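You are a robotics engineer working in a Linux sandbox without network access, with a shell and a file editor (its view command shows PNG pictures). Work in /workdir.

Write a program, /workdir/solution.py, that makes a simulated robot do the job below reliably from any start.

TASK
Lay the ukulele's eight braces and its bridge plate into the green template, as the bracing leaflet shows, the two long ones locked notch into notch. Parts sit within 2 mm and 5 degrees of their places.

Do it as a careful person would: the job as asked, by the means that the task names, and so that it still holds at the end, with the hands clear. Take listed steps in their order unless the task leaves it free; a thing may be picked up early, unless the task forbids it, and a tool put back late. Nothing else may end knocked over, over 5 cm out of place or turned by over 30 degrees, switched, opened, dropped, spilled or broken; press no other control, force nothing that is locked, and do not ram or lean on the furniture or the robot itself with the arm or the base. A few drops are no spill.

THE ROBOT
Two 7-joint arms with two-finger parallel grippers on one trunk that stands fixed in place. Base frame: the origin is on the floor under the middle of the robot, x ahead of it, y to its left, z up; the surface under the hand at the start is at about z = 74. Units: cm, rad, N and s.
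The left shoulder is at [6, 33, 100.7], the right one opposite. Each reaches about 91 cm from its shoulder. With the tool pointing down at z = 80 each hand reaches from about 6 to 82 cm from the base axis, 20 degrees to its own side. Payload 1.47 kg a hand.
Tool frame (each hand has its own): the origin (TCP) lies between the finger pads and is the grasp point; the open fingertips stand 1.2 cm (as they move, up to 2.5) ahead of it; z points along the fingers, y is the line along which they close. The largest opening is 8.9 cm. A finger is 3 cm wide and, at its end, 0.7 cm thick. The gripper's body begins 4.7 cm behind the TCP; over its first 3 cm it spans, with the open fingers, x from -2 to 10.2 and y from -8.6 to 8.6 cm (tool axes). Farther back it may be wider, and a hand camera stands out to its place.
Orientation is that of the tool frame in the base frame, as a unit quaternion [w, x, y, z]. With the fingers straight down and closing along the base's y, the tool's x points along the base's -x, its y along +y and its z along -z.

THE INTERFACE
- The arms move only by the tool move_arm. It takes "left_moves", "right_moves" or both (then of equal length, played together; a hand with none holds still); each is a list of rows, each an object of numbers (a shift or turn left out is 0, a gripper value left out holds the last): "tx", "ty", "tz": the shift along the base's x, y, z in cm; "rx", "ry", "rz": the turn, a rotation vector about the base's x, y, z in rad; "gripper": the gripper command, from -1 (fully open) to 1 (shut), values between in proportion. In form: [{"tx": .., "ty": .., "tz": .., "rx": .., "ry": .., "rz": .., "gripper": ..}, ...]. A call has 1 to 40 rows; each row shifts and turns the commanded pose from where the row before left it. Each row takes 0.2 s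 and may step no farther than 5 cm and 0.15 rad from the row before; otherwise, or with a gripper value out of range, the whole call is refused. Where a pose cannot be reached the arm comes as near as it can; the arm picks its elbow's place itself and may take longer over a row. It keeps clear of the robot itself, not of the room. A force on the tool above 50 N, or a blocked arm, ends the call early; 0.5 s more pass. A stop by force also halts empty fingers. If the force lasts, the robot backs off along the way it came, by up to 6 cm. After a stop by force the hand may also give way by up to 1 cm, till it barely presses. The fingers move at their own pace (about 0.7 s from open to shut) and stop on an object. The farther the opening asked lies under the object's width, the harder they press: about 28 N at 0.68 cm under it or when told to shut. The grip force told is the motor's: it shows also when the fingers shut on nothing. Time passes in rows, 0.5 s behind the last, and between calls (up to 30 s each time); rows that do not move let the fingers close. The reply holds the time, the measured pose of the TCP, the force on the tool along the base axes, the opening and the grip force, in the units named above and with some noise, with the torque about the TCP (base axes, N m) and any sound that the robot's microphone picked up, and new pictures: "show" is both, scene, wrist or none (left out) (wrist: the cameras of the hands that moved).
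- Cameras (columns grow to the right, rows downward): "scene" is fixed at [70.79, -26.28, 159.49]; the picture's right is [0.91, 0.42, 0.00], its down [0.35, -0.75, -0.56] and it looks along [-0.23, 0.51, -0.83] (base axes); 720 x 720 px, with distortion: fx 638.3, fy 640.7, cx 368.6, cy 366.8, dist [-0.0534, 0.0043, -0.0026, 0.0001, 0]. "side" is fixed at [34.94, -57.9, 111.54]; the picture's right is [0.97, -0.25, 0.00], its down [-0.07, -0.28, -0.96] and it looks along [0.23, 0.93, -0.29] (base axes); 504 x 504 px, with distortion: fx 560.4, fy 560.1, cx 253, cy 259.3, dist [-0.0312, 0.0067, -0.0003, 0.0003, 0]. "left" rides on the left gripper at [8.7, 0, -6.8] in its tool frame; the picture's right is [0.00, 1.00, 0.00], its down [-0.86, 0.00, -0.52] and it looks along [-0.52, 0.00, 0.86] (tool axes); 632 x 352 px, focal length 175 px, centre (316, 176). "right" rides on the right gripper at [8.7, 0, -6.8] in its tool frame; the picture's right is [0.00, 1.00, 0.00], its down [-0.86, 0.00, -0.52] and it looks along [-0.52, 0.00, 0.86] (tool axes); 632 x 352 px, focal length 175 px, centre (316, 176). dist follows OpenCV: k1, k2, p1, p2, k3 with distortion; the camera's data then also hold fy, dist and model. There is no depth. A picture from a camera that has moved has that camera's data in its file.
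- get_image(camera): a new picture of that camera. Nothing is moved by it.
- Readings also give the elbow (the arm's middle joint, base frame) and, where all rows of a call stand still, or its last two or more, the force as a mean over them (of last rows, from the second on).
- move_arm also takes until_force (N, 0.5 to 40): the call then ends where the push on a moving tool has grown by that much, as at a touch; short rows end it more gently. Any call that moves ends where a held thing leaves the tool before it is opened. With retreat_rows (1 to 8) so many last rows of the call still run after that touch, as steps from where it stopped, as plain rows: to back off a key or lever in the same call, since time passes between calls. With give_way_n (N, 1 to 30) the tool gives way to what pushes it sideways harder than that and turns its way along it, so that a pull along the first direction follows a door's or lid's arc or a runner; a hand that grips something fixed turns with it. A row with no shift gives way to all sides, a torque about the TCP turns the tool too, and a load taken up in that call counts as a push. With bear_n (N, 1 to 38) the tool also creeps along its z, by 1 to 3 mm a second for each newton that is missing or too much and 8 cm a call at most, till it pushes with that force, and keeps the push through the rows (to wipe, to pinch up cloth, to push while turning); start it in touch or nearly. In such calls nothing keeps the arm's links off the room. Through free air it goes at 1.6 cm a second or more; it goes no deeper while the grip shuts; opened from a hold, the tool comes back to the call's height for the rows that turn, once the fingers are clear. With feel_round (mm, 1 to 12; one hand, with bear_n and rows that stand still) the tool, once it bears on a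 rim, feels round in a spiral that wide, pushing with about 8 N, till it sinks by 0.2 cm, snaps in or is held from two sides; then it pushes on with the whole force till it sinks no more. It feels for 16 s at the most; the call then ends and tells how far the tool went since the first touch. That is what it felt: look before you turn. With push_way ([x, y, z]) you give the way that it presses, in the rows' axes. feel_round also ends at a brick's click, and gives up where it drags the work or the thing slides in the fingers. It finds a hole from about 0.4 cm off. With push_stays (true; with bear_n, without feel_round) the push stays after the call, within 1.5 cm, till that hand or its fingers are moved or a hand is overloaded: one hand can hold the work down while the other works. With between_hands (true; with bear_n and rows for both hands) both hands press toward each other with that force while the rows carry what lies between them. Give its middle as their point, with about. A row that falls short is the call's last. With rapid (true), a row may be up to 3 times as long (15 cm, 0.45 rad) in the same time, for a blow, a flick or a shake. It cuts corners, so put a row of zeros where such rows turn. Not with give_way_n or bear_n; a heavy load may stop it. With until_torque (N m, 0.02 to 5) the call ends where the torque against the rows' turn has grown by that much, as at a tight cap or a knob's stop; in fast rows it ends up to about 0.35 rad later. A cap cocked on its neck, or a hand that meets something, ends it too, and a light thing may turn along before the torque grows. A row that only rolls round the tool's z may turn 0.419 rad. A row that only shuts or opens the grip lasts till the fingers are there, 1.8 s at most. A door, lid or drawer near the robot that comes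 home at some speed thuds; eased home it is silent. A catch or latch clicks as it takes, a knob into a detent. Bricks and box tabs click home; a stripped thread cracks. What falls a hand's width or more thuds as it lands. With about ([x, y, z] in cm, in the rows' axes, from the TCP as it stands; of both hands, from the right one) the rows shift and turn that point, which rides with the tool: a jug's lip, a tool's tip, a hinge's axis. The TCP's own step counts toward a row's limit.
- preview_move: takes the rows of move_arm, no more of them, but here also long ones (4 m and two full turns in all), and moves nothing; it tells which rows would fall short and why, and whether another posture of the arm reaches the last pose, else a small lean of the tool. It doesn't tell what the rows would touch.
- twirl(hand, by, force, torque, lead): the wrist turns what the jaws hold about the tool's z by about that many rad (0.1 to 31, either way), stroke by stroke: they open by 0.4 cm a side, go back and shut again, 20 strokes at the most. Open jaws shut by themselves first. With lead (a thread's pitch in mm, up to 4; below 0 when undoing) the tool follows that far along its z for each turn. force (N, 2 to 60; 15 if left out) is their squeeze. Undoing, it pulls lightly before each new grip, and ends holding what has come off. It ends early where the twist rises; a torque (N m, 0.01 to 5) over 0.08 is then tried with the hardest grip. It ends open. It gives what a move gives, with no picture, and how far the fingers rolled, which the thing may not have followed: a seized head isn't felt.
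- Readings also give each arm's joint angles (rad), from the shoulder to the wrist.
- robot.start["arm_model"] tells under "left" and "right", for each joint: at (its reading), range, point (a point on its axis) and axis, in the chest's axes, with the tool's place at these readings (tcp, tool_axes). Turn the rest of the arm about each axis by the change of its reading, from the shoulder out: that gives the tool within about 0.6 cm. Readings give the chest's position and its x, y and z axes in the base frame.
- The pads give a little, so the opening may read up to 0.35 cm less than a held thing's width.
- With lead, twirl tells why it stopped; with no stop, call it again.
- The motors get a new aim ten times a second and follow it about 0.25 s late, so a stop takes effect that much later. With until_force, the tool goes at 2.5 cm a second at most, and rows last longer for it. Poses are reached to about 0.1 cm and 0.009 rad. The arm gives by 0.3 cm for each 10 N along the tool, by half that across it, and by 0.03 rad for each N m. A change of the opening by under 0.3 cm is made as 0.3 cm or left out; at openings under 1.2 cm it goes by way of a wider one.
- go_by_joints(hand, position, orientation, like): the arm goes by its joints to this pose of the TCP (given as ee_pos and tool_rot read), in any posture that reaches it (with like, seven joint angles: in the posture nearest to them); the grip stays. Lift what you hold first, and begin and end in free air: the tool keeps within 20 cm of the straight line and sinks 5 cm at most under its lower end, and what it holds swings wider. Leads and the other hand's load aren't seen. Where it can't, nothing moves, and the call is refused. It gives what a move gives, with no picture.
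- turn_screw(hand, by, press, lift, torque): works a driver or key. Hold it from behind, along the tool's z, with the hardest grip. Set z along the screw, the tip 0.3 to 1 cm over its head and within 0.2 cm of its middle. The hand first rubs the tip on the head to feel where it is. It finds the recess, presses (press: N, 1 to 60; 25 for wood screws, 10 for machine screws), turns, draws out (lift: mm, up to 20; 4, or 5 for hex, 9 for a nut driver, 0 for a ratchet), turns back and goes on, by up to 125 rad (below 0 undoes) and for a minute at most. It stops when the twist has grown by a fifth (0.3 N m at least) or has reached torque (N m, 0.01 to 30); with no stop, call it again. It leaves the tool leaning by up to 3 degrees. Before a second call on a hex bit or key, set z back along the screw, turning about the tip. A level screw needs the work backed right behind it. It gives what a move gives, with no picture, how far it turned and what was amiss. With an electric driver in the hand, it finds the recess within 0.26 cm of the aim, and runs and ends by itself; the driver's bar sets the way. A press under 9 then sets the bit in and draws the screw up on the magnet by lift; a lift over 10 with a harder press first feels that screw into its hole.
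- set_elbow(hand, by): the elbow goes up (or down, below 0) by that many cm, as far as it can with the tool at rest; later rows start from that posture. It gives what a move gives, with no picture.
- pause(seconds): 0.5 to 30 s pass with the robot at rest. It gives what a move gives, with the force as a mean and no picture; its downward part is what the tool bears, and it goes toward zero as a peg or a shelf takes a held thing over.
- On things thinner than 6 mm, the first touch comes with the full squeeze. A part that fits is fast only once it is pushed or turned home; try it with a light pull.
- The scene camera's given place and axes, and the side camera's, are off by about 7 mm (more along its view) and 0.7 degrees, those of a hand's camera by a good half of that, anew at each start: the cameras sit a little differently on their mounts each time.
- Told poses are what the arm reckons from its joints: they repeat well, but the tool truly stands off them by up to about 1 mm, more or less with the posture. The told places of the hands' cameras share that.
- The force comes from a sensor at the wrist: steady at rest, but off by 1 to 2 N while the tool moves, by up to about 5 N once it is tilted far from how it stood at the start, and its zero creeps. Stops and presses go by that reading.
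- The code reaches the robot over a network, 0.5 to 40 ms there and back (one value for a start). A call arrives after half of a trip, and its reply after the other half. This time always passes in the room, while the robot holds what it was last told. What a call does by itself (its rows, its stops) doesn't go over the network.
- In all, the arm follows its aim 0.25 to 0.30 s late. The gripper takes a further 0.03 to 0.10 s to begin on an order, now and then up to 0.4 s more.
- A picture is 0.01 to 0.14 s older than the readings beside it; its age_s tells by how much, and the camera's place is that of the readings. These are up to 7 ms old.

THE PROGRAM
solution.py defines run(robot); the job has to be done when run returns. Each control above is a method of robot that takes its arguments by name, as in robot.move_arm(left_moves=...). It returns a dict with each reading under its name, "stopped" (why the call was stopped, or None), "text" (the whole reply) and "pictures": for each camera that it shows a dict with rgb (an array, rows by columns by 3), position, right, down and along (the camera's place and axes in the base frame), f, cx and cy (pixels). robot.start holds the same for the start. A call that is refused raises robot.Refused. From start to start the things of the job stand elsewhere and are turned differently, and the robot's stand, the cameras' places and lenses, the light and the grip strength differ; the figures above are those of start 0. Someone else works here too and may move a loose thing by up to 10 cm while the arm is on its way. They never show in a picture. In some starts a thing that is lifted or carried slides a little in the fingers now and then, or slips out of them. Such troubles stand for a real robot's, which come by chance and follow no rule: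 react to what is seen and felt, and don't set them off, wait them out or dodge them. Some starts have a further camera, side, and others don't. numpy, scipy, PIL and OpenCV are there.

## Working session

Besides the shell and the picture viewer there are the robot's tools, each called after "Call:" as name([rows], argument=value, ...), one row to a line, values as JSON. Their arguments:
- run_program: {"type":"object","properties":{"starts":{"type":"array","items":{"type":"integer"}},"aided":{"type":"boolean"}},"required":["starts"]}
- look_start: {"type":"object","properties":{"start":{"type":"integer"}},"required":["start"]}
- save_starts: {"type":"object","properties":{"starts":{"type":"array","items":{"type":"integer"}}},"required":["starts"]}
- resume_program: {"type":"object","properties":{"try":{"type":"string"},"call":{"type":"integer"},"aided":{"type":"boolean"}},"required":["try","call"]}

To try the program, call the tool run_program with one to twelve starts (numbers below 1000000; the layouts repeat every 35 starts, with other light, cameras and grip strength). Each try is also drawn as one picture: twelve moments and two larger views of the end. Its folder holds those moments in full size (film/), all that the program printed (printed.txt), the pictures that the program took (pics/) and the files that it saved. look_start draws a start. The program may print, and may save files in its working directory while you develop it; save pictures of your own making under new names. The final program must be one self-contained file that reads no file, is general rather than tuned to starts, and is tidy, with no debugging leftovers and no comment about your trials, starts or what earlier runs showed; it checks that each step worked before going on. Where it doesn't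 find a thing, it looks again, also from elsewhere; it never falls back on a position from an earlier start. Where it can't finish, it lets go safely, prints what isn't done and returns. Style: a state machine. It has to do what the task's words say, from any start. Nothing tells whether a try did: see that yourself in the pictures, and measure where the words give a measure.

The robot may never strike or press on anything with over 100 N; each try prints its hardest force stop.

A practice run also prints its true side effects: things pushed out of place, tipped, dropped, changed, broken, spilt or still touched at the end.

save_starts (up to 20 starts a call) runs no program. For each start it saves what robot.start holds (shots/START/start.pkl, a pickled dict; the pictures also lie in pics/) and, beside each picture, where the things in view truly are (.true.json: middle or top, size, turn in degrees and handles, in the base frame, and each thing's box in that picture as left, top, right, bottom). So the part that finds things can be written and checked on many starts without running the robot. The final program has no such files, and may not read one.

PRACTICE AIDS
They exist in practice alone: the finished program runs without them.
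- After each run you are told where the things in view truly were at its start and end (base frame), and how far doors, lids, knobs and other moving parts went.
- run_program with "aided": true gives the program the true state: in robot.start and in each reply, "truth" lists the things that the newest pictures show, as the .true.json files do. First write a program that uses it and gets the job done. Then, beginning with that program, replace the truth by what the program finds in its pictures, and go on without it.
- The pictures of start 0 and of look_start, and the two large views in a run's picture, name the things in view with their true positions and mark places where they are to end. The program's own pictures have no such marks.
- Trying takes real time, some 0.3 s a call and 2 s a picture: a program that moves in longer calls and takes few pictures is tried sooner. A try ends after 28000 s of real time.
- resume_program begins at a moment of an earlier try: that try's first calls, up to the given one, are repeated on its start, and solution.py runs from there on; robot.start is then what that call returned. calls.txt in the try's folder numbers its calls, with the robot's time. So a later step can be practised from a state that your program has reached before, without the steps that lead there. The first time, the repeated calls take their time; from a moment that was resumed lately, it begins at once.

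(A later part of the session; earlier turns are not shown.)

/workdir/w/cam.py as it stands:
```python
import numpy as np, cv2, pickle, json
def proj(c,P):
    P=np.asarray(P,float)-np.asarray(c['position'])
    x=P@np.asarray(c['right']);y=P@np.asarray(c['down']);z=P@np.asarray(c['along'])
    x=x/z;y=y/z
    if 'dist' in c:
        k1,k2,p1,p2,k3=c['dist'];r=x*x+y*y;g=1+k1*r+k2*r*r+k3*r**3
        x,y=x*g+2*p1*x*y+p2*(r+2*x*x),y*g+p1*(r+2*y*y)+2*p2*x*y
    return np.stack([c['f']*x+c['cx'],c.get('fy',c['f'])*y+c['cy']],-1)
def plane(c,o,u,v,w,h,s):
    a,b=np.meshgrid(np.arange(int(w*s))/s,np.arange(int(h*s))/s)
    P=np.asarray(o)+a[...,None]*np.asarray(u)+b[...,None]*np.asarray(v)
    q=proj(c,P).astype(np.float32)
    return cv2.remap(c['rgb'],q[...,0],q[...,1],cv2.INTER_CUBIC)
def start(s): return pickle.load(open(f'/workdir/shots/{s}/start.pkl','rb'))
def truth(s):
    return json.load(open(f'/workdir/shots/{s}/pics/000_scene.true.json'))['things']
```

Call:
run_program(starts=[0], aided=true)

```text
start 0: the program ran to its end; ended at 127 s after 49 calls; force stops 0; side effects: none; picture: runs/003_start0/film.png
truly, at the start (base frame, cm): lower cross brace middle [50.7, 55.6, 74.7], turned 7.0 degrees; upper cross brace middle [69.0, 45.0, 74.7], turned -3.0 degrees; transverse bar middle [60.4, 49.0, 74.8], turned 0.0 degrees; neck brace middle [40.0, 49.5, 74.4], turned -17.0 degrees; long tone bar middle [55.4, -1.1, 74.6], turned -124.0 degrees; short tone bar middle [38.3, 18.7, 74.6], turned 118.0 degrees; finger brace middle [62.7, -5.4, 74.5], turned 99.0 degrees; finger brace middle [63.7, 1.9, 74.5], turned 72.0 degrees; bridge plate middle [68.6, -4.2, 75.0], turned 2.0 degrees; white plug middle [52.0, -18.4, 74.5],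 turned 90.0 degrees; white plug middle [52.0, -22.6, 74.5], turned 90.0 degrees; plate rest middle [68.6, -4.2, 74.4], turned -88.0 degrees; white lead middle [62.0, -20.4, 74.2]; yellow plug middle [48.9, -31.9, 74.5], turned 0.0 degrees; yellow plug middle [53.1, -31.9, 74.5], turned 0.0 degrees
truly, at the end (base frame, cm): lower cross brace middle [50.7, 55.6, 74.7], turned 7.0 degrees; upper cross brace middle [69.0, 45.0, 74.7], turned -3.0 degrees; transverse bar middle [60.4, 49.0, 74.8], turned 0.0 degrees; neck brace middle [40.0, 49.5, 74.4], turned -17.0 degrees; long tone bar middle [55.4, -1.1, 74.6], turned -124.0 degrees; short tone bar middle [38.3, 18.7, 74.6], turned 118.0 degrees; finger brace middle [62.7, -5.4, 74.5], turned 99.0 degrees; finger brace middle [63.7, 1.9, 74.5], turned 72.0 degrees; bridge plate middle [68.6, -4.2, 75.0], turned 2.0 degrees; yellow plug middle [48.9, -31.9, 74.5], turned 0.0 degrees; white plug middle [52.0, -22.6, 74.5], turned 90.0 degrees; white plug middle [52.0, -18.4, 74.5], turned 90.0 degrees; yellow plug middle [53.1, -31.9, 74.5], turned 0.0 degrees; yellow lead middle [51.1, -41.0, 74.2]; white lead middle [62.0, -20.4, 74.2]; plate rest middle [68.6, -4.2, 74.4], turned -88.0 degrees
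 1: the arm is stretched; short by 18.3 cm and 0.0 rad; no clear posture reaches the last pose from here)', 'left hand would fall short': 'row 1 (row 1: the arm is stretched; short by 18.3 cm and 0.0 rad; no clear posture reaches the last pose from here)', 'truth': [{'name': 'lower cross brace', 'centre': [50.7, 55.6, 74.7], 'size': [21.0, 0.7, 1.5], 'yaw': 7.0, 'tilt': 0, 'foot_top_z': [74.0, 75.5]}, {'name': 'upper cross brace', 'centre': [69.0, 45.0, 74.7], 'size': [21.0, 0.7, 1.5], 'yaw': -3.0, 'tilt': 0, 'foot_top_z': [74.0, 75.5]}, {'name': 'transverse bar', 'centre': [60.4, 49.0, 74.8], 'size': [15.8, 0.9, 1.6], 'yaw': 0.0, 'tilt': 0, 'foot_top_z': [74.0, 75.6]}, {'name': 'neck brace', 'centre': [40.0, 49.5, 74.4], 'size': [10.4, 1.4, 0.8], 'yaw': -17.0, 'tilt': 0, 'foot_top_z': [74.0, 74.8]}, {'name': 'long tone bar', 'centre': [55.4, -1.1, 74.6], 'size': [14.0, 0.6, 1.3], 'yaw': -124.0, 'tilt': 0, 'foot_top_z': [74.0, 75.3]}, {'name': 'short tone bar', 'centre': [38.3, 18.7, 74.6], 'size': [10.0, 0.6, 1.2], 'yaw': 118.0, 'tilt': 0, 'foot_top_z': [74.0, 75.2]}, {'name': 'finger brace', 'centre': [62.7, -5.4, 74.5], 'size': [3.6, 0.6, 1.0], 'yaw': 99.0, 'tilt': 0, 'foot_top_z': [74.0, 75.0]}, {'name': 'finger brace', 'centre': [63.7, 1.9, 74.5], 'size': [3.6, 0.6, 1.0], 'yaw': 72.0, 'tilt': 0, 'foot_top_z': [74.0, 75.0]}, {'name': 'bridge plate', 'centre': [68.6, -4.2, 75.0], 'size': [2.4, 10.8, 0.4], 'yaw': 2.0, 'tilt': 0, 'foot_top_z': [74.8, 75.2]}, {'name': 'yellow plug', 'centre': [48.9, -31.9, 74.5], 'size': [1.0, 1.0, 4.7], 'yaw': 0.0, 'tilt': 90, 'foot_top_z': [74.0, 75.0]}, {'name': 'white plug', 'centre': [52.0, -22.6, 74.5], 'size': [1.0, 1.0, 4.7], 'yaw': 90.0, 'tilt': 90, 'foot_top_z': [74.0, 75.0]}, {'name': 'white plug', 'centre': [52.0, -18.4, 74.5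], 'size': [1.0, 1.0, 4.7], 'yaw': 90.0, 'tilt': 90, 'foot_top_z': [74.0, 75.0]}, {'name': 'yellow plug', 'centre': [53.1, -31.9, 74.5], 'size': [1.0, 1.0, 4.7], 'yaw': 0.0, 'tilt': 90, 'foot_top_z': [74.0, 75.0]}, {'name': 'yellow lead', 'centre': [51.1, -41.0, 74.2], 'corners': [[48.9, -34.1, 74.5], [49.8, -46.3, 74.2], [52.8, -46.3, 74.2], [53.1, -34.1, 74.5]], 'top_z': 74.5}, {'name': 'white lead', 'centre': [62.0, -20.4, 74.2], 'corners': [[54.1, -18.4, 74.5], [54.1, -22.6, 74.5], [68.4, -21.8, 74.2], [68.7, -18.9, 74.2]], 'top_z': 74.5}, {'name': 'plate rest', 'centre': [68.6, -4.2, 74.4], 'size': [5.4, 4.0, 0.8], 'yaw': -88.0, 'tilt': 0, 'foot_top_z': [74.0, 74.8]}], 'pictures': {}}
```

```bash
cd /workdir/runs/003_start0; ls . pics | head -100; cut -c1-330 printed.txt | head -120
```

```text
.:
calls.txt
film
film.png
log.pkl
pics
printed.txt
solution.py

pics:
000_left.json
000_left.png
000_right.json
000_right.png
000_scene.json
000_scene.png
000_side.json
000_side.png
001_scene.json
001_scene.png
002_left.json
002_left.png
003_left.json
003_left.png
004_left.json
004_left.png
006_left.json
006_left.png
007_left.json
007_left.png
009_left.json
009_left.png
012_left.json
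012_left.png
014_left.json
014_left.png
016_left.json
016_left.png
017_left.json
017_left.png
019_left.json
019_left.png
021_left.json
021_left.png
023_left.json
023_left.png
025_left.json
025_left.png
027_left.json
027_left.png
030_left.json
030_left.png
031_left.json
031_left.png
033_left.json
033_left.png
036_left.json
036_left.png
041_left.json
041_left.png
046_left.json
046_left.png
051_left.json
051_left.png
056_left.json
056_left.png
061_left.json
061_left.png
/workdir/runs/003_start0 [{'name': 'lower cross brace', 'centre': [50.7, 55.6, 74.7], 'size': [21.0, 0.7, 1.5], 'yaw': 7.0, 'tilt': 0, 'foot_top_z': [74.0, 75.5]}, {'name': 'upper cross brace', 'centre': [69.0, 45.0, 74.7], 'size': [21.0, 0.7, 1.5], 'yaw': -3.0, 'tilt': 0, 'foot_top_z': [74.0, 75.5]}, {'name': 'transverse bar', 
park 1.9 [39.96, -24.97, 101.93] (array([-0.04,  0.03, -0.07]), array([ 0.002,  0.002, -0.002])) [0.0, 0.4, -0.1] 8.88 0.0 [0.328, -0.44, -0.082, 2.311, -0.035, 1.271, -2.875] None
t0 5.1 [61.99, 24.04, 92.06] (array([-0.01,  0.04,  0.06]), array([0., 0., 0.])) [-0.2, 0.1, 0.2] 8.88 0.0 [-2.171, -0.59, 2.121, 1.679, 0.538, 1.183, 2.955] None
time: 5.1
left_ee_pos: [61.99, 24.04, 92.06]
left_tool_rot: [0.0, 0.0, 1.0, 0.0]
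left_ft_force: [-0.2, 0.1, 0.2]
left_ft_torque: [-0.01, -0.04, -0.01]
left_opening: 8.88
left_grasp_force: 0.0
left_joint angles: [-2.171, -0.59, 2.121, 1.679, 0.538, 1.183, 2.955]
left_elbow: [20.19, 20.2, 123.51]
right_ee_pos: [40.01, -24.94, 101.94]
right_tool_rot: [-0.001, 0.001, 1.0, 0.0]
right_ft_force: [0.3, 0.6, 0.3]
right_ft_torque: [-0.09, 0.05, -0.01]
right_opening: 8.88
right_grasp_force: 0.1
right_joint angles: [0.33, -0.438, -0.08, 2.309, -0.035, 1.271, -2.875]
right_elbow: [-1.07, -35.89, 129.51]
left joints allow a turn about the tool's z of: [6.283, -0.349]
chest position: [-0.01, -0.0, 100.69]
chest axes: [[1.0, 0.0, 0.0], [0.0, 1.0, 0.0], [0.0, 0.0, 1.0]]
t1 6.4 [64.01, 24.01, 83.99] (array([ 0.01,  0.01, -0.01]), array([0.   , 0.002, 0.   ])) [-0.1, 0.1, 0.4] 8.88 0.0 [-2.274, -0.749, 2.234, 1.665, 0.66, 1.065, 2.894] None
t2 8.4 [63.97, 33.9, 82.0] (array([-0.03, -0.1 ,  0.  ]), array([0., 0., 0.])) [-0.1, 0.3, 0.3] 8.88 0.0 [-2.433, -0.763, 2.241, 1.712, 0.689, 1.016, 2.702] None
t3 9.9 [64.07, 14.11, 82.09] (array([0.07, 0.11, 0.09]), array([ 0.004, -0.002,  0.002])) [0.0, 0.7, 0.7] 8.88 0.0 [-2.162, -0.866, 2.238, 1.548, 0.735, 1.096, 3.042] None
t4 11.8 [63.22, 16.85, 82.34] (array([  3.22, -11.15,  -1.66]), array([ 0.003 ,  0.003 , -1.2635])) [-0.1, -0.1, 0.4] 8.88 0.1 [-1.953, -1.457, 1.517, 1.573, 1.454, 1.625, 3.058] None
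t4b 13.0 [60.02, 20.0, 83.96] (array([ 0.02,  0.  , -0.04]), array([-0.008, -0.006,  0.006])) [0.0, -0.1, 0.2] 8.88 0.1 [-1.873, -1.415, 1.491, 1.758, 1.414, 1.62, 2.649] None
t5 15.9 [60.01, 20.05, 83.91] (array([ 0.01,  0.05, -0.09]), array([ 0.0042, -0.0014, -0.0057])) [-0.2, 0.3, 0.5] 8.88 0.1 [-1.868, -1.354, 1.538, 1.756, 1.349, 1.559, 1.082] None
t6 19.0 [60.06, 24.03, 92.0] (array([0.06, 0.03, 0.  ]), array([ 0.002, -0.004,  0.002])) [0.0, -0.1, 0.4] 8.88 0.1 [-1.953, -1.342, 1.351, 1.698, 1.311, 1.751, 2.587] None
leaf97_33 28.5 [79.94, 32.98, 97.04] (array([-0.06, -0.02,  0.04]), array([-0.0016,  0.0105, -0.0023])) [-0.7, 0.0, 0.4] 8.88 0.0 [-2.553, -1.293, 1.482, 1.016, 1.529, 1.484, 2.69] None
leaf97_21 34.6 [79.99, 20.9, 97.03] (array([-0.01, -0.1 ,  0.03]), array([-0.002 , -0.0099, -0.0003])) [-0.6, 0.1, 0.3] 8.88 0.0 [-2.41, -1.33, 1.442, 0.96, 1.536, 1.464, 2.889] None
leaf97_9 37.9 [79.94, 14.11, 96.91] (array([-0.06,  5.11, -0.09]), array([ 0.0043,  0.0003, -0.0013])) [-1.0, -0.1, 0.3] 8.88 0.1 [-2.433, -1.332, 1.45, 0.761, 1.513, 1.478, 3.065] None
leaf89_33 46.9 [75.51, 33.04, 89.06] (array([0.01, 0.04, 0.06]), array([ 0.0016, -0.0017,  0.0023])) [-0.6, -0.1, 0.5] 8.88 0.1 [-2.302, -1.424, 1.482, 1.449, 1.639, 1.389, 2.512] None
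leaf89_21 52.2 [75.5, 20.94, 88.95] (array([ 0.  , -0.06, -0.05]), array([0.002 , 0.0003, 0.0003])) [-0.5, 0.2, 0.4] 8.88 0.0 [-2.15, -1.449, 1.47, 1.384, 1.606, 1.368, 2.731] None
leaf89_9 57.5 [75.53, 9.07, 89.0] (array([0.03, 0.07, 0.  ]), array([-0.0043, -0.004 ,  0.0013])) [-0.5, 0.4, 0.5] 8.88 0.0 [-2.105, -1.468, 1.459, 1.178, 1.576, 1.363, 2.991] None
leaf83_33 68.0 [72.01, 33.0, 83.04] (array([0.01, 0.  , 0.04]), array([-0.0003, -0.0017,  0.002 ])) [-0.6, 0.0, 0.4] 8.88 0.0 [-2.175, -1.496, 1.546, 1.66, 1.723, 1.321, 2.421] None
leaf83_21 73.4 [72.06, 20.97, 82.99] (array([ 0.06, -0.03, -0.01]), array([ 0.001 ,  0.0003, -0.0059])) [-0.6, 0.0, 0.7] 8.88 0.0 [-2.014, -1.531, 1.527, 1.595, 1.691, 1.302, 2.646] None
leaf83_9 78.8 [71.99, 9.01, 83.0] (array([-0.01,  0.01,  0.  ]), array([0.0016, 0.0003, 0.0023])) [-0.6, 0.0, 0.2] 8.88 0.0 [-1.943, -1.55, 1.517, 1.412, 1.632, 1.286, 2.922] None
t6 80.9 [54.94, 29.97, 91.9] (array([-0.06, -0.03, -0.1 ]), array([-0.004, -0.004, -0.002])) [-0.2, -0.1, 0.5] 8.88 0.1 [-1.887, -1.332, 1.307, 1.937, 1.255, 1.723, 2.402] None
b0 83.0 [52.0, 53.04, 82.0] (array([0.  , 0.04, 0.  ]), array([-0.004,  0.006,  0.004])) [-0.3, 0.3, 0.1] 8.88 0.1 [-2.367, -1.367, 1.534, 1.984, 1.365, 1.527, 1.937] None
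b1 85.5 [52.03, 53.0, 81.36] (array([0.03, 0.  , 0.36]), array([ 0.    ,  0.0086, -0.4248])) [0.2, -0.1, 0.4] 8.88 0.0 [-2.388, -1.628, 1.403, 1.981, 1.548, 1.749, 3.063] None
b2 86.3 [52.02, 52.99, 81.37] (array([-9.98,  6.99,  0.37]), array([-0.0014,  0.0071, -0.4258])) [0.1, -0.1, 0.5] 8.88 0.1 [-2.389, -1.627, 1.403, 1.981, 1.548, 1.749, 3.061] None
b3 88.6 [35.96, 34.02, 84.97] (array([-0.04,  0.02, -0.03]), array([-0.002, -0.002, -0.002])) [0.2, 0.1, 0.5] 8.88 0.1 [-1.489, -1.662, 1.234, 2.663, 1.312, 1.805, 2.115] None
g-1 89.6 [36.12, 33.97, 78.03] (array([ 0.12, -0.03,  0.03]), array([-0.002,  0.004,  0.   ])) [-0.2, -0.1, 0.4] 8.88 0.0 [-1.433, -1.695, 1.487, 2.709, 1.545, 1.723, 2.145] None
shut-1 90.3 [36.11, 33.98, 78.04]  [-0.2, 0.2, 0.4] 8.88 0.0 [-1.431, -1.696, 1.487, 2.71, 1.546, 1.723, 2.145] None
touch 95.0 [36.11, 33.97, 75.22] (array([ 0.11, -0.03,  1.22]), array([-0.002,  0.002,  0.   ])) [-0.1, -0.1, 1.2] 8.88 0.1 [-1.415, -1.63, 1.597, 2.716, 1.62, 1.616, 2.154] stopped in row 21 (left hand): the force on the tool changed by as much as was asked; the commanded pose now lies on the row's line, as far along as the too
pause 96.1 [36.11, 33.98, 75.23]  [0.1, -0.2, 0.9] 8.88 0.0 [-1.415, -1.63, 1.597, 2.716, 1.62, 1.616, 2.152] None
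g0 97.3 [35.96, 33.98, 77.97] (array([-0.04, -0.02, -0.03]), array([0., 0., 0.])) [0.3, 0.2, 0.4] 4.39 0.0 [-1.417, -1.613, 1.494, 2.717, 1.518, 1.641, 2.149] None
shut0 98.1 [35.96, 33.97, 77.97]  [0.3, 0.2, 0.4] 4.39 0.0 [-1.417, -1.613, 1.494, 2.717, 1.52, 1.641, 2.149] None
touch 101.3 [36.0, 33.99, 76.36] (array([ 0.  , -0.01,  2.36]), array([0., 0., 0.])) [0.1, 0.0, 0.8] 4.39 0.1 [-1.414, -1.623, 1.555, 2.719, 1.58, 1.625, 2.15] stopped in row 13 (left hand): the force on the tool changed by as much as was asked; the commanded pose now lies on the row's line, as far along as the tool got
pause 102.3 [36.0, 34.01, 76.36]  [0.2, 0.1, 0.7] 4.39 0.1 [-1.414, -1.623, 1.555, 2.721, 1.58, 1.625, 2.15] None
g0.4 103.0 [35.98, 34.02, 78.06] (array([-0.02,  0.02,  0.06]), array([ 0.   , -0.002,  0.   ])) [0.1, 0.0, 0.4] 2.6 0.0 [-1.417, -1.613, 1.492, 2.717, 1.518, 1.641, 2.147] None
shut0.4 103.8 [35.98, 34.01, 78.03]  [0.1, 0.1, 0.5] 2.6 0.1 [-1.419, -1.613, 1.492, 2.717, 1.518, 1.641, 2.147] None
touch 106.8 [35.98, 33.99, 76.51] (array([-0.02, -0.01,  2.51]), array([0., 0., 0.])) [0.1, -0.1, 0.9] 2.6 0.1 [-1.412, -1.607, 1.55, 2.721, 1.567, 1.614, 2.15] stopped in row 12 (left hand): the force on the tool changed by as much as was asked; the commanded pose now lies on the row's line, as far along as the tool got
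pause 107.8 [35.98, 34.0, 76.51]  [0.1, -0.1, 0.6] 2.6 0.2 [-1.412, -1.609, 1.55, 2.721, 1.569, 1.614, 2.15] None
g0.6 109.1 [35.93, 33.99, 77.98] (array([-0.07, -0.01, -0.02]), array([0., 0., 0.])) [-0.1, 0.0, 0.1] 1.77 0.1 [-1.415, -1.599, 1.496, 2.719, 1.513, 1.628, 2.15] None
shut0.6 109.8 [35.93, 34.0, 77.97]  [-0.2, -0.2, 0.2] 1.77 0.0 [-1.414, -1.6, 1.496, 2.719, 1.515, 1.628, 2.15] None
touch 112.8 [36.05, 34.01, 76.53] (array([0.05, 0.01, 2.53]), array([0., 0., 0.])) [0.3, 0.0, 0.7] 1.77 0.1 [-1.415, -1.593, 1.55, 2.717, 1.562, 1.6, 2.15] stopped in row 12 (left hand): the force on the tool changed by as much as was asked; the commanded pose now lies on the row's line, as far along as the tool got
pause 113.8 [36.04, 34.01, 76.53]  [0.3, 0.0, 0.7] 1.77 0.1 [-1.415, -1.593, 1.55, 2.719, 1.562, 1.6, 2.15] None
g0.75 114.6 [35.91, 34.0, 78.03] (array([-0.09,  0.  ,  0.03]), array([ 0.   , -0.002,  0.   ])) [-0.3, -0.1, 0.6] 1.08 0.1 [-1.412, -1.585, 1.494, 2.721, 1.508, 1.614, 2.15] None
shut0.75 115.3 [35.93, 33.98, 78.0]  [-0.1, 0.0, 0.4] 1.08 0.0 [-1.412, -1.585, 1.496, 2.719, 1.508, 1.614, 2.15] None
touch 118.3 [35.98, 33.96, 76.5] (array([-0.02, -0.04,  2.5 ]), array([0., 0., 0.])) [0.0, 0.0, 0.5] 1.08 0.0 [-1.412, -1.58, 1.552, 2.719, 1.557, 1.587, 2.152] stopped in row 12 (left hand): the force on the tool changed by as much as was asked; the commanded pose now lies on the row's line, as far along as the tool got
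pause 119.3 [35.97, 33.97, 76.5]  [0.1, 0.0, 0.5] 1.08 0.2 [-1.412, -1.58, 1.552, 2.721, 1.557, 1.587, 2.152] None
g1 120.6 [35.97, 34.0, 77.98] (array([-0.03,  0.  , -0.02]), array([0., 0., 0.])) [0.1, 0.0, 0.2] 0.0 22.1 [-1.414, -1.571, 1.496, 2.719, 1.503, 1.6, 2.15] None
shut1 121.3 [35.97, 34.0, 77.98]  [0.2, 0.0, 0.2] 0.0 22.2 [-1.414, -1.571, 1.496, 2.719, 1.503, 1.6, 2.15] None
touch 124.3 [35.97, 33.99, 76.42] (array([-0.03, -0.01,  2.42]), array([0., 0., 0.])) [0.2, -0.1, 0.2] 0.0 23.2 [-1.412, -1.566, 1.555, 2.721, 1.555, 1.573, 2.152] stopped in row 12 (left hand): the force on the tool changed by as much as was asked; the commanded pose now lies on the row's line, as far along as the tool got
pause 125.4 [35.97, 34.0, 76.42]  [0.1, 0.0, 0.4] 0.0 22.6 [-1.412, -1.566, 1.555, 2.721, 1.555, 1.571, 2.152] None
time: 125.4
left_ee_pos: [35.97, 34.0, 76.42]
left_tool_rot: [0.0, 0.0, 1.0, 0.0]
left_ft_force: [0.1, 0.0, 0.4]
left_mean force: [0.13, -0.01, 0.35]
left_ft_torque: [-0.01, 0.03, 0.01]
left_opening: 0.0
left_grasp_force: 22.6
left_joint angles: [-1.412, -1.566, 1.555, 2.721, 1.555, 1.571, 2.152]
left_elbow: [6.48, 3.18, 100.9]
right_ee_pos: [40.0, -24.94, 101.94]
right_tool_rot: [-0.001, 0.001, 1.0, 0.0]
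right_ft_force: [0.0, 0.3, 0.5]
right_mean force: [0.04, 0.19, 0.58]
right_ft_torque: [-0.04, 0.0, 0.0]
right_opening: 8.88
right_grasp_force: 0.1
right_joint angles: [0.33, -0.438, -0.082, 2.309, -0.037, 1.271, -2.873]
right_elbow: [-1.07, -35.89, 129.51]
chest position: [-0.01, -0.0, 100.69]
chest axes: [[1.0, 0.0, 0.0], [0.0, 1.0, 0.0], [0.0, 0.0, 1.0]]
b3 126.5 [36.03, 34.01, 85.04] (array([0.03, 0.01, 0.04]), array([ 0.   , -0.002,  0.002])) [0.0, 0.1, 0.3] 0.0 22.6 [-1.443, -1.536, 1.243, 2.669, 1.264, 1.684, 2.149] None
{'stopped': None, 'text': 'left hand would fall short: row 1 (row 1: the arm is stretched; short by 18.3 cm and 0.0 rad; no clear posture reaches the last pose from here)', 'left hand would fall short': 'row 1 (row 1: the arm is stretched; short by 18.3 cm and 0.0 rad; no clear posture reaches the last pose from here)', 'truth':
```

```bash
cd /workdir; cat > w/show.py <<'E'
import sys,pickle,cv2,numpy as np
# show.py run out scale cols tags...
run,out,sc,cols=sys.argv[1],sys.argv[2],float(sys.argv[3]),int(sys.argv[4])
log=pickle.load(open(run+'/log.pkl','rb'))
ims=[]
for t in sys.argv[5:]:
    for tag,l in log:
        if tag==t:
            for c,p in l['pictures'].items():
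                im=cv2.resize(p['rgb'][:,:,::-1],None,fx=sc,fy=sc,interpolation=cv2.INTER_CUBIC)
                cv2.putText(im,t,(5,20),0,.7,(0,255,255),2); ims.append(im)
while len(ims)%cols: ims.append(ims[0]*0)
cv2.imwrite(out,np.vstack([np.hstack(ims[i:i+cols]) for i in range(0,len(ims),cols)]))
E
python3 w/show.py runs/003_start0 w/a.png 1.5 2 t0 t1 t2 t3 t5 b0; python3 w/show.py runs/003_start0 w/b.png 1.5 2 leaf97_33 leaf97_21 leaf97_9 leaf89_33 leaf89_21 leaf83_21
```

```text
(no output)
```

View /workdir/w/a.png

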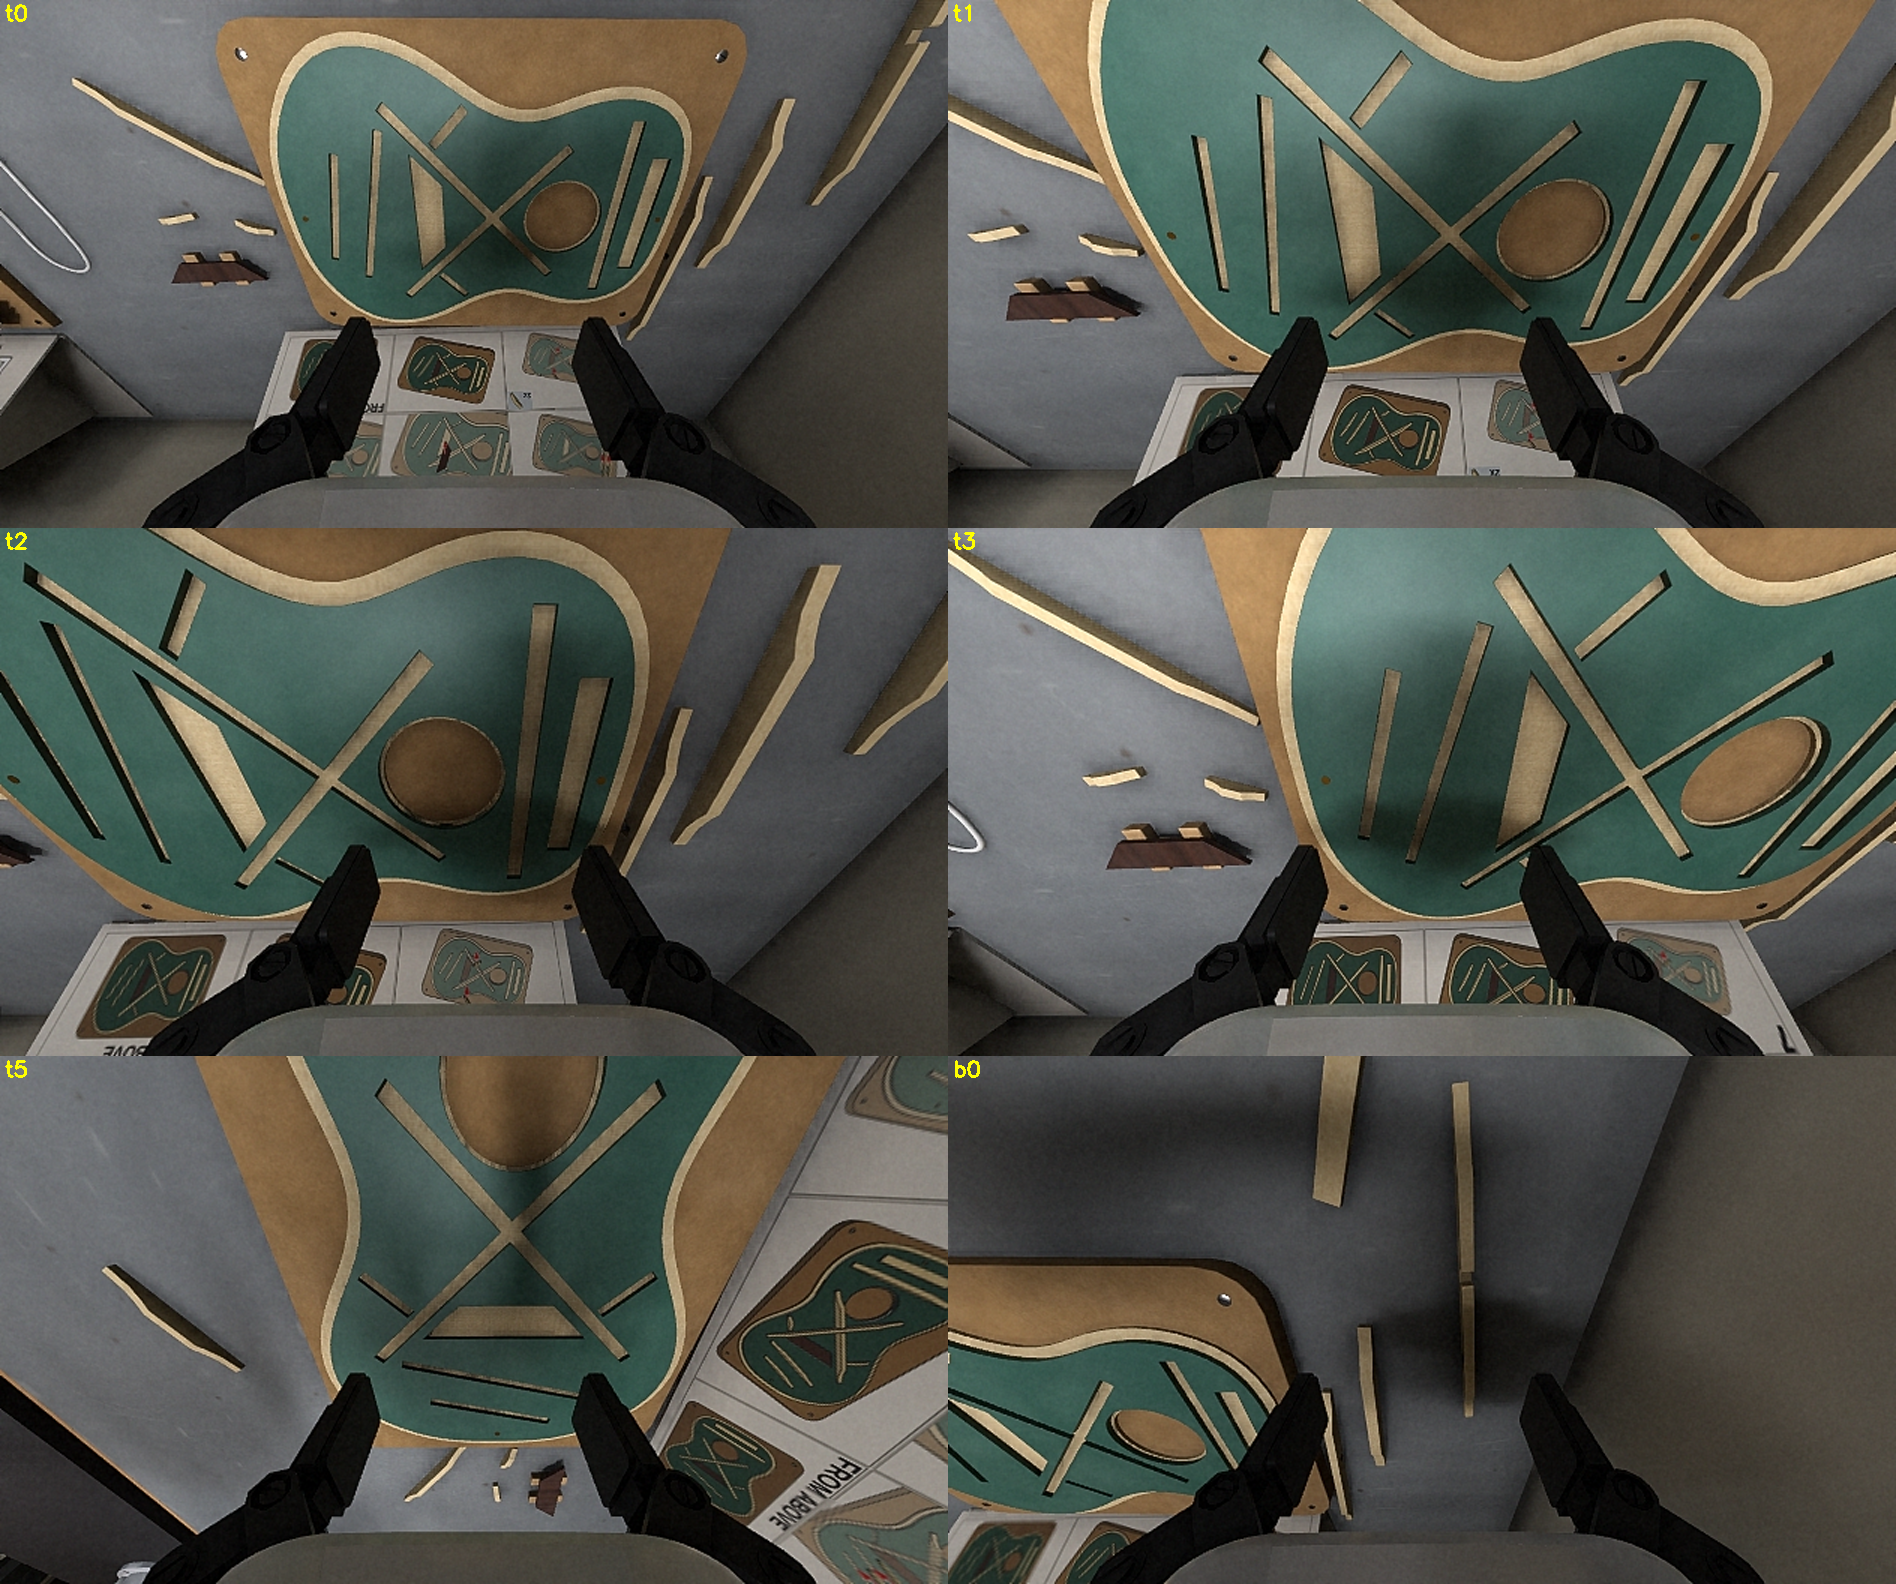

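View /workdir/w/b.png

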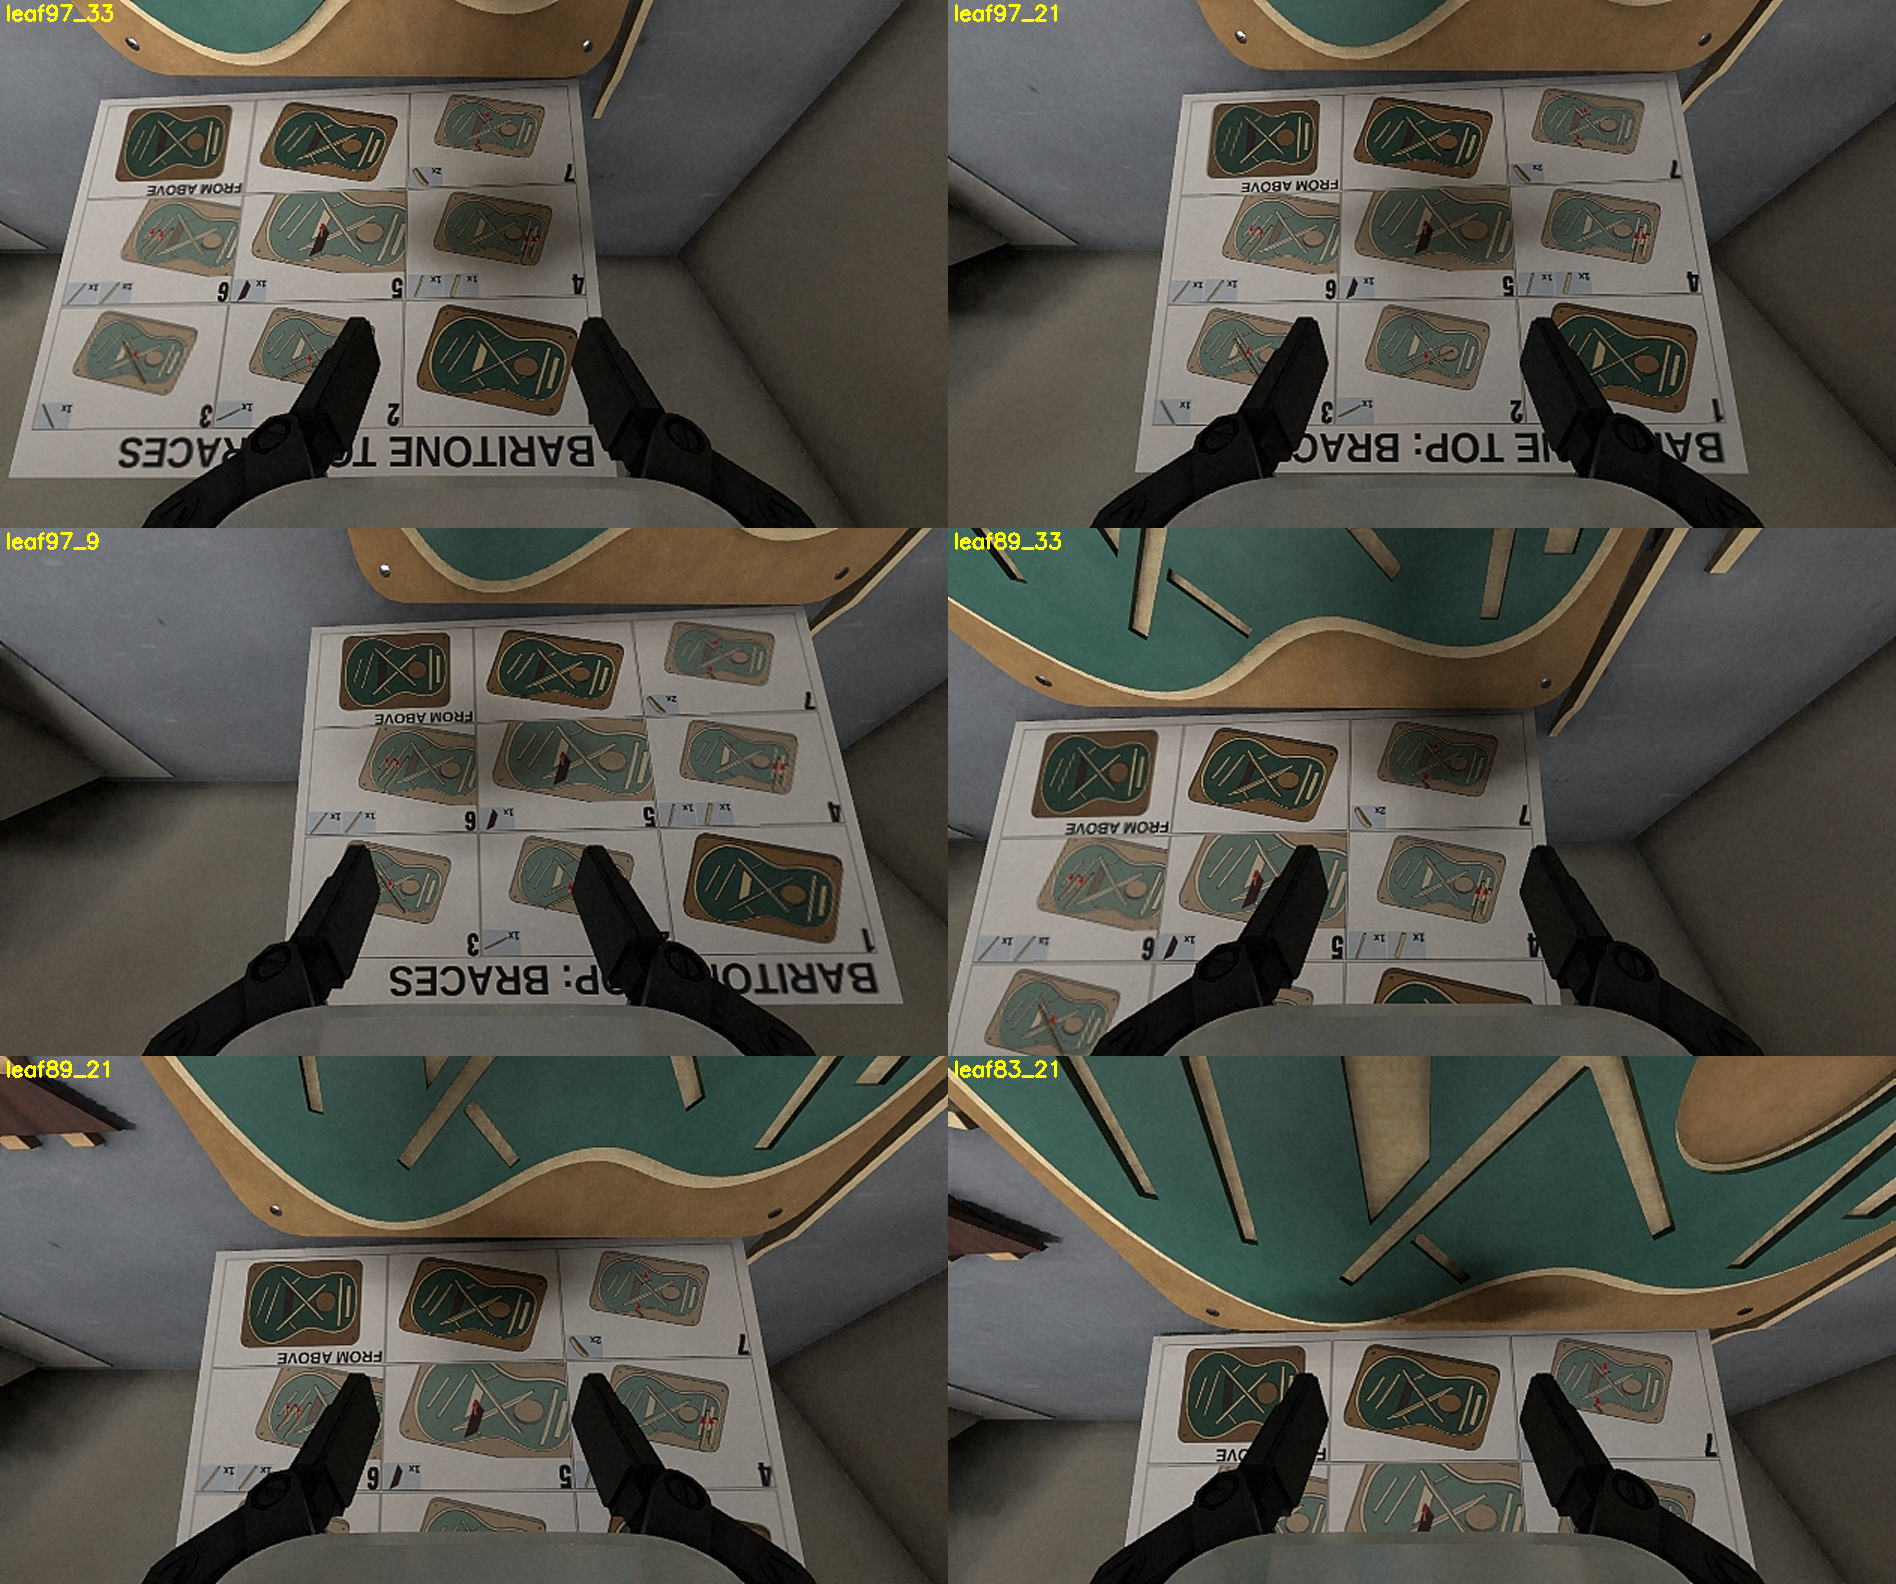

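```bash
cd /workdir; cat > w/a.py <<'E'
import sys; sys.path.insert(0,'w')
from cam import *
log=dict(pickle.load(open('runs/003_start0/log.pkl','rb')))
a=log['leaf97_21']['pictures']['left']['rgb'][195:290,265:375][::-1,::-1]
b=log['leaf97_33']['pictures']['left']['rgb'][195:290,20:145][::-1,::-1]
im=np.hstack([a,b]); im=cv2.resize(im,None,fx=7,fy=7,interpolation=cv2.INTER_CUBIC)
cv2.imwrite('w/a.png',np.clip(im[:,:,::-1]*1.7,0,255))
ims=[]
for t in ['t0','t1']:
    c=log[t]['pictures']['left']
    ims.append(plane(c,[80,48,76.3],[0,-1,0],[-1,0,0],48,36,25))
cv2.imwrite('w/b.png',np.vstack(ims)[:,:,::-1])
E
python3 w/a.py
```

```text
[ WARN:0@0.050] global loadsave.cpp:1063 imwrite_ Unsupported depth image for selected encoder is fallbacked to CV_8U.
```

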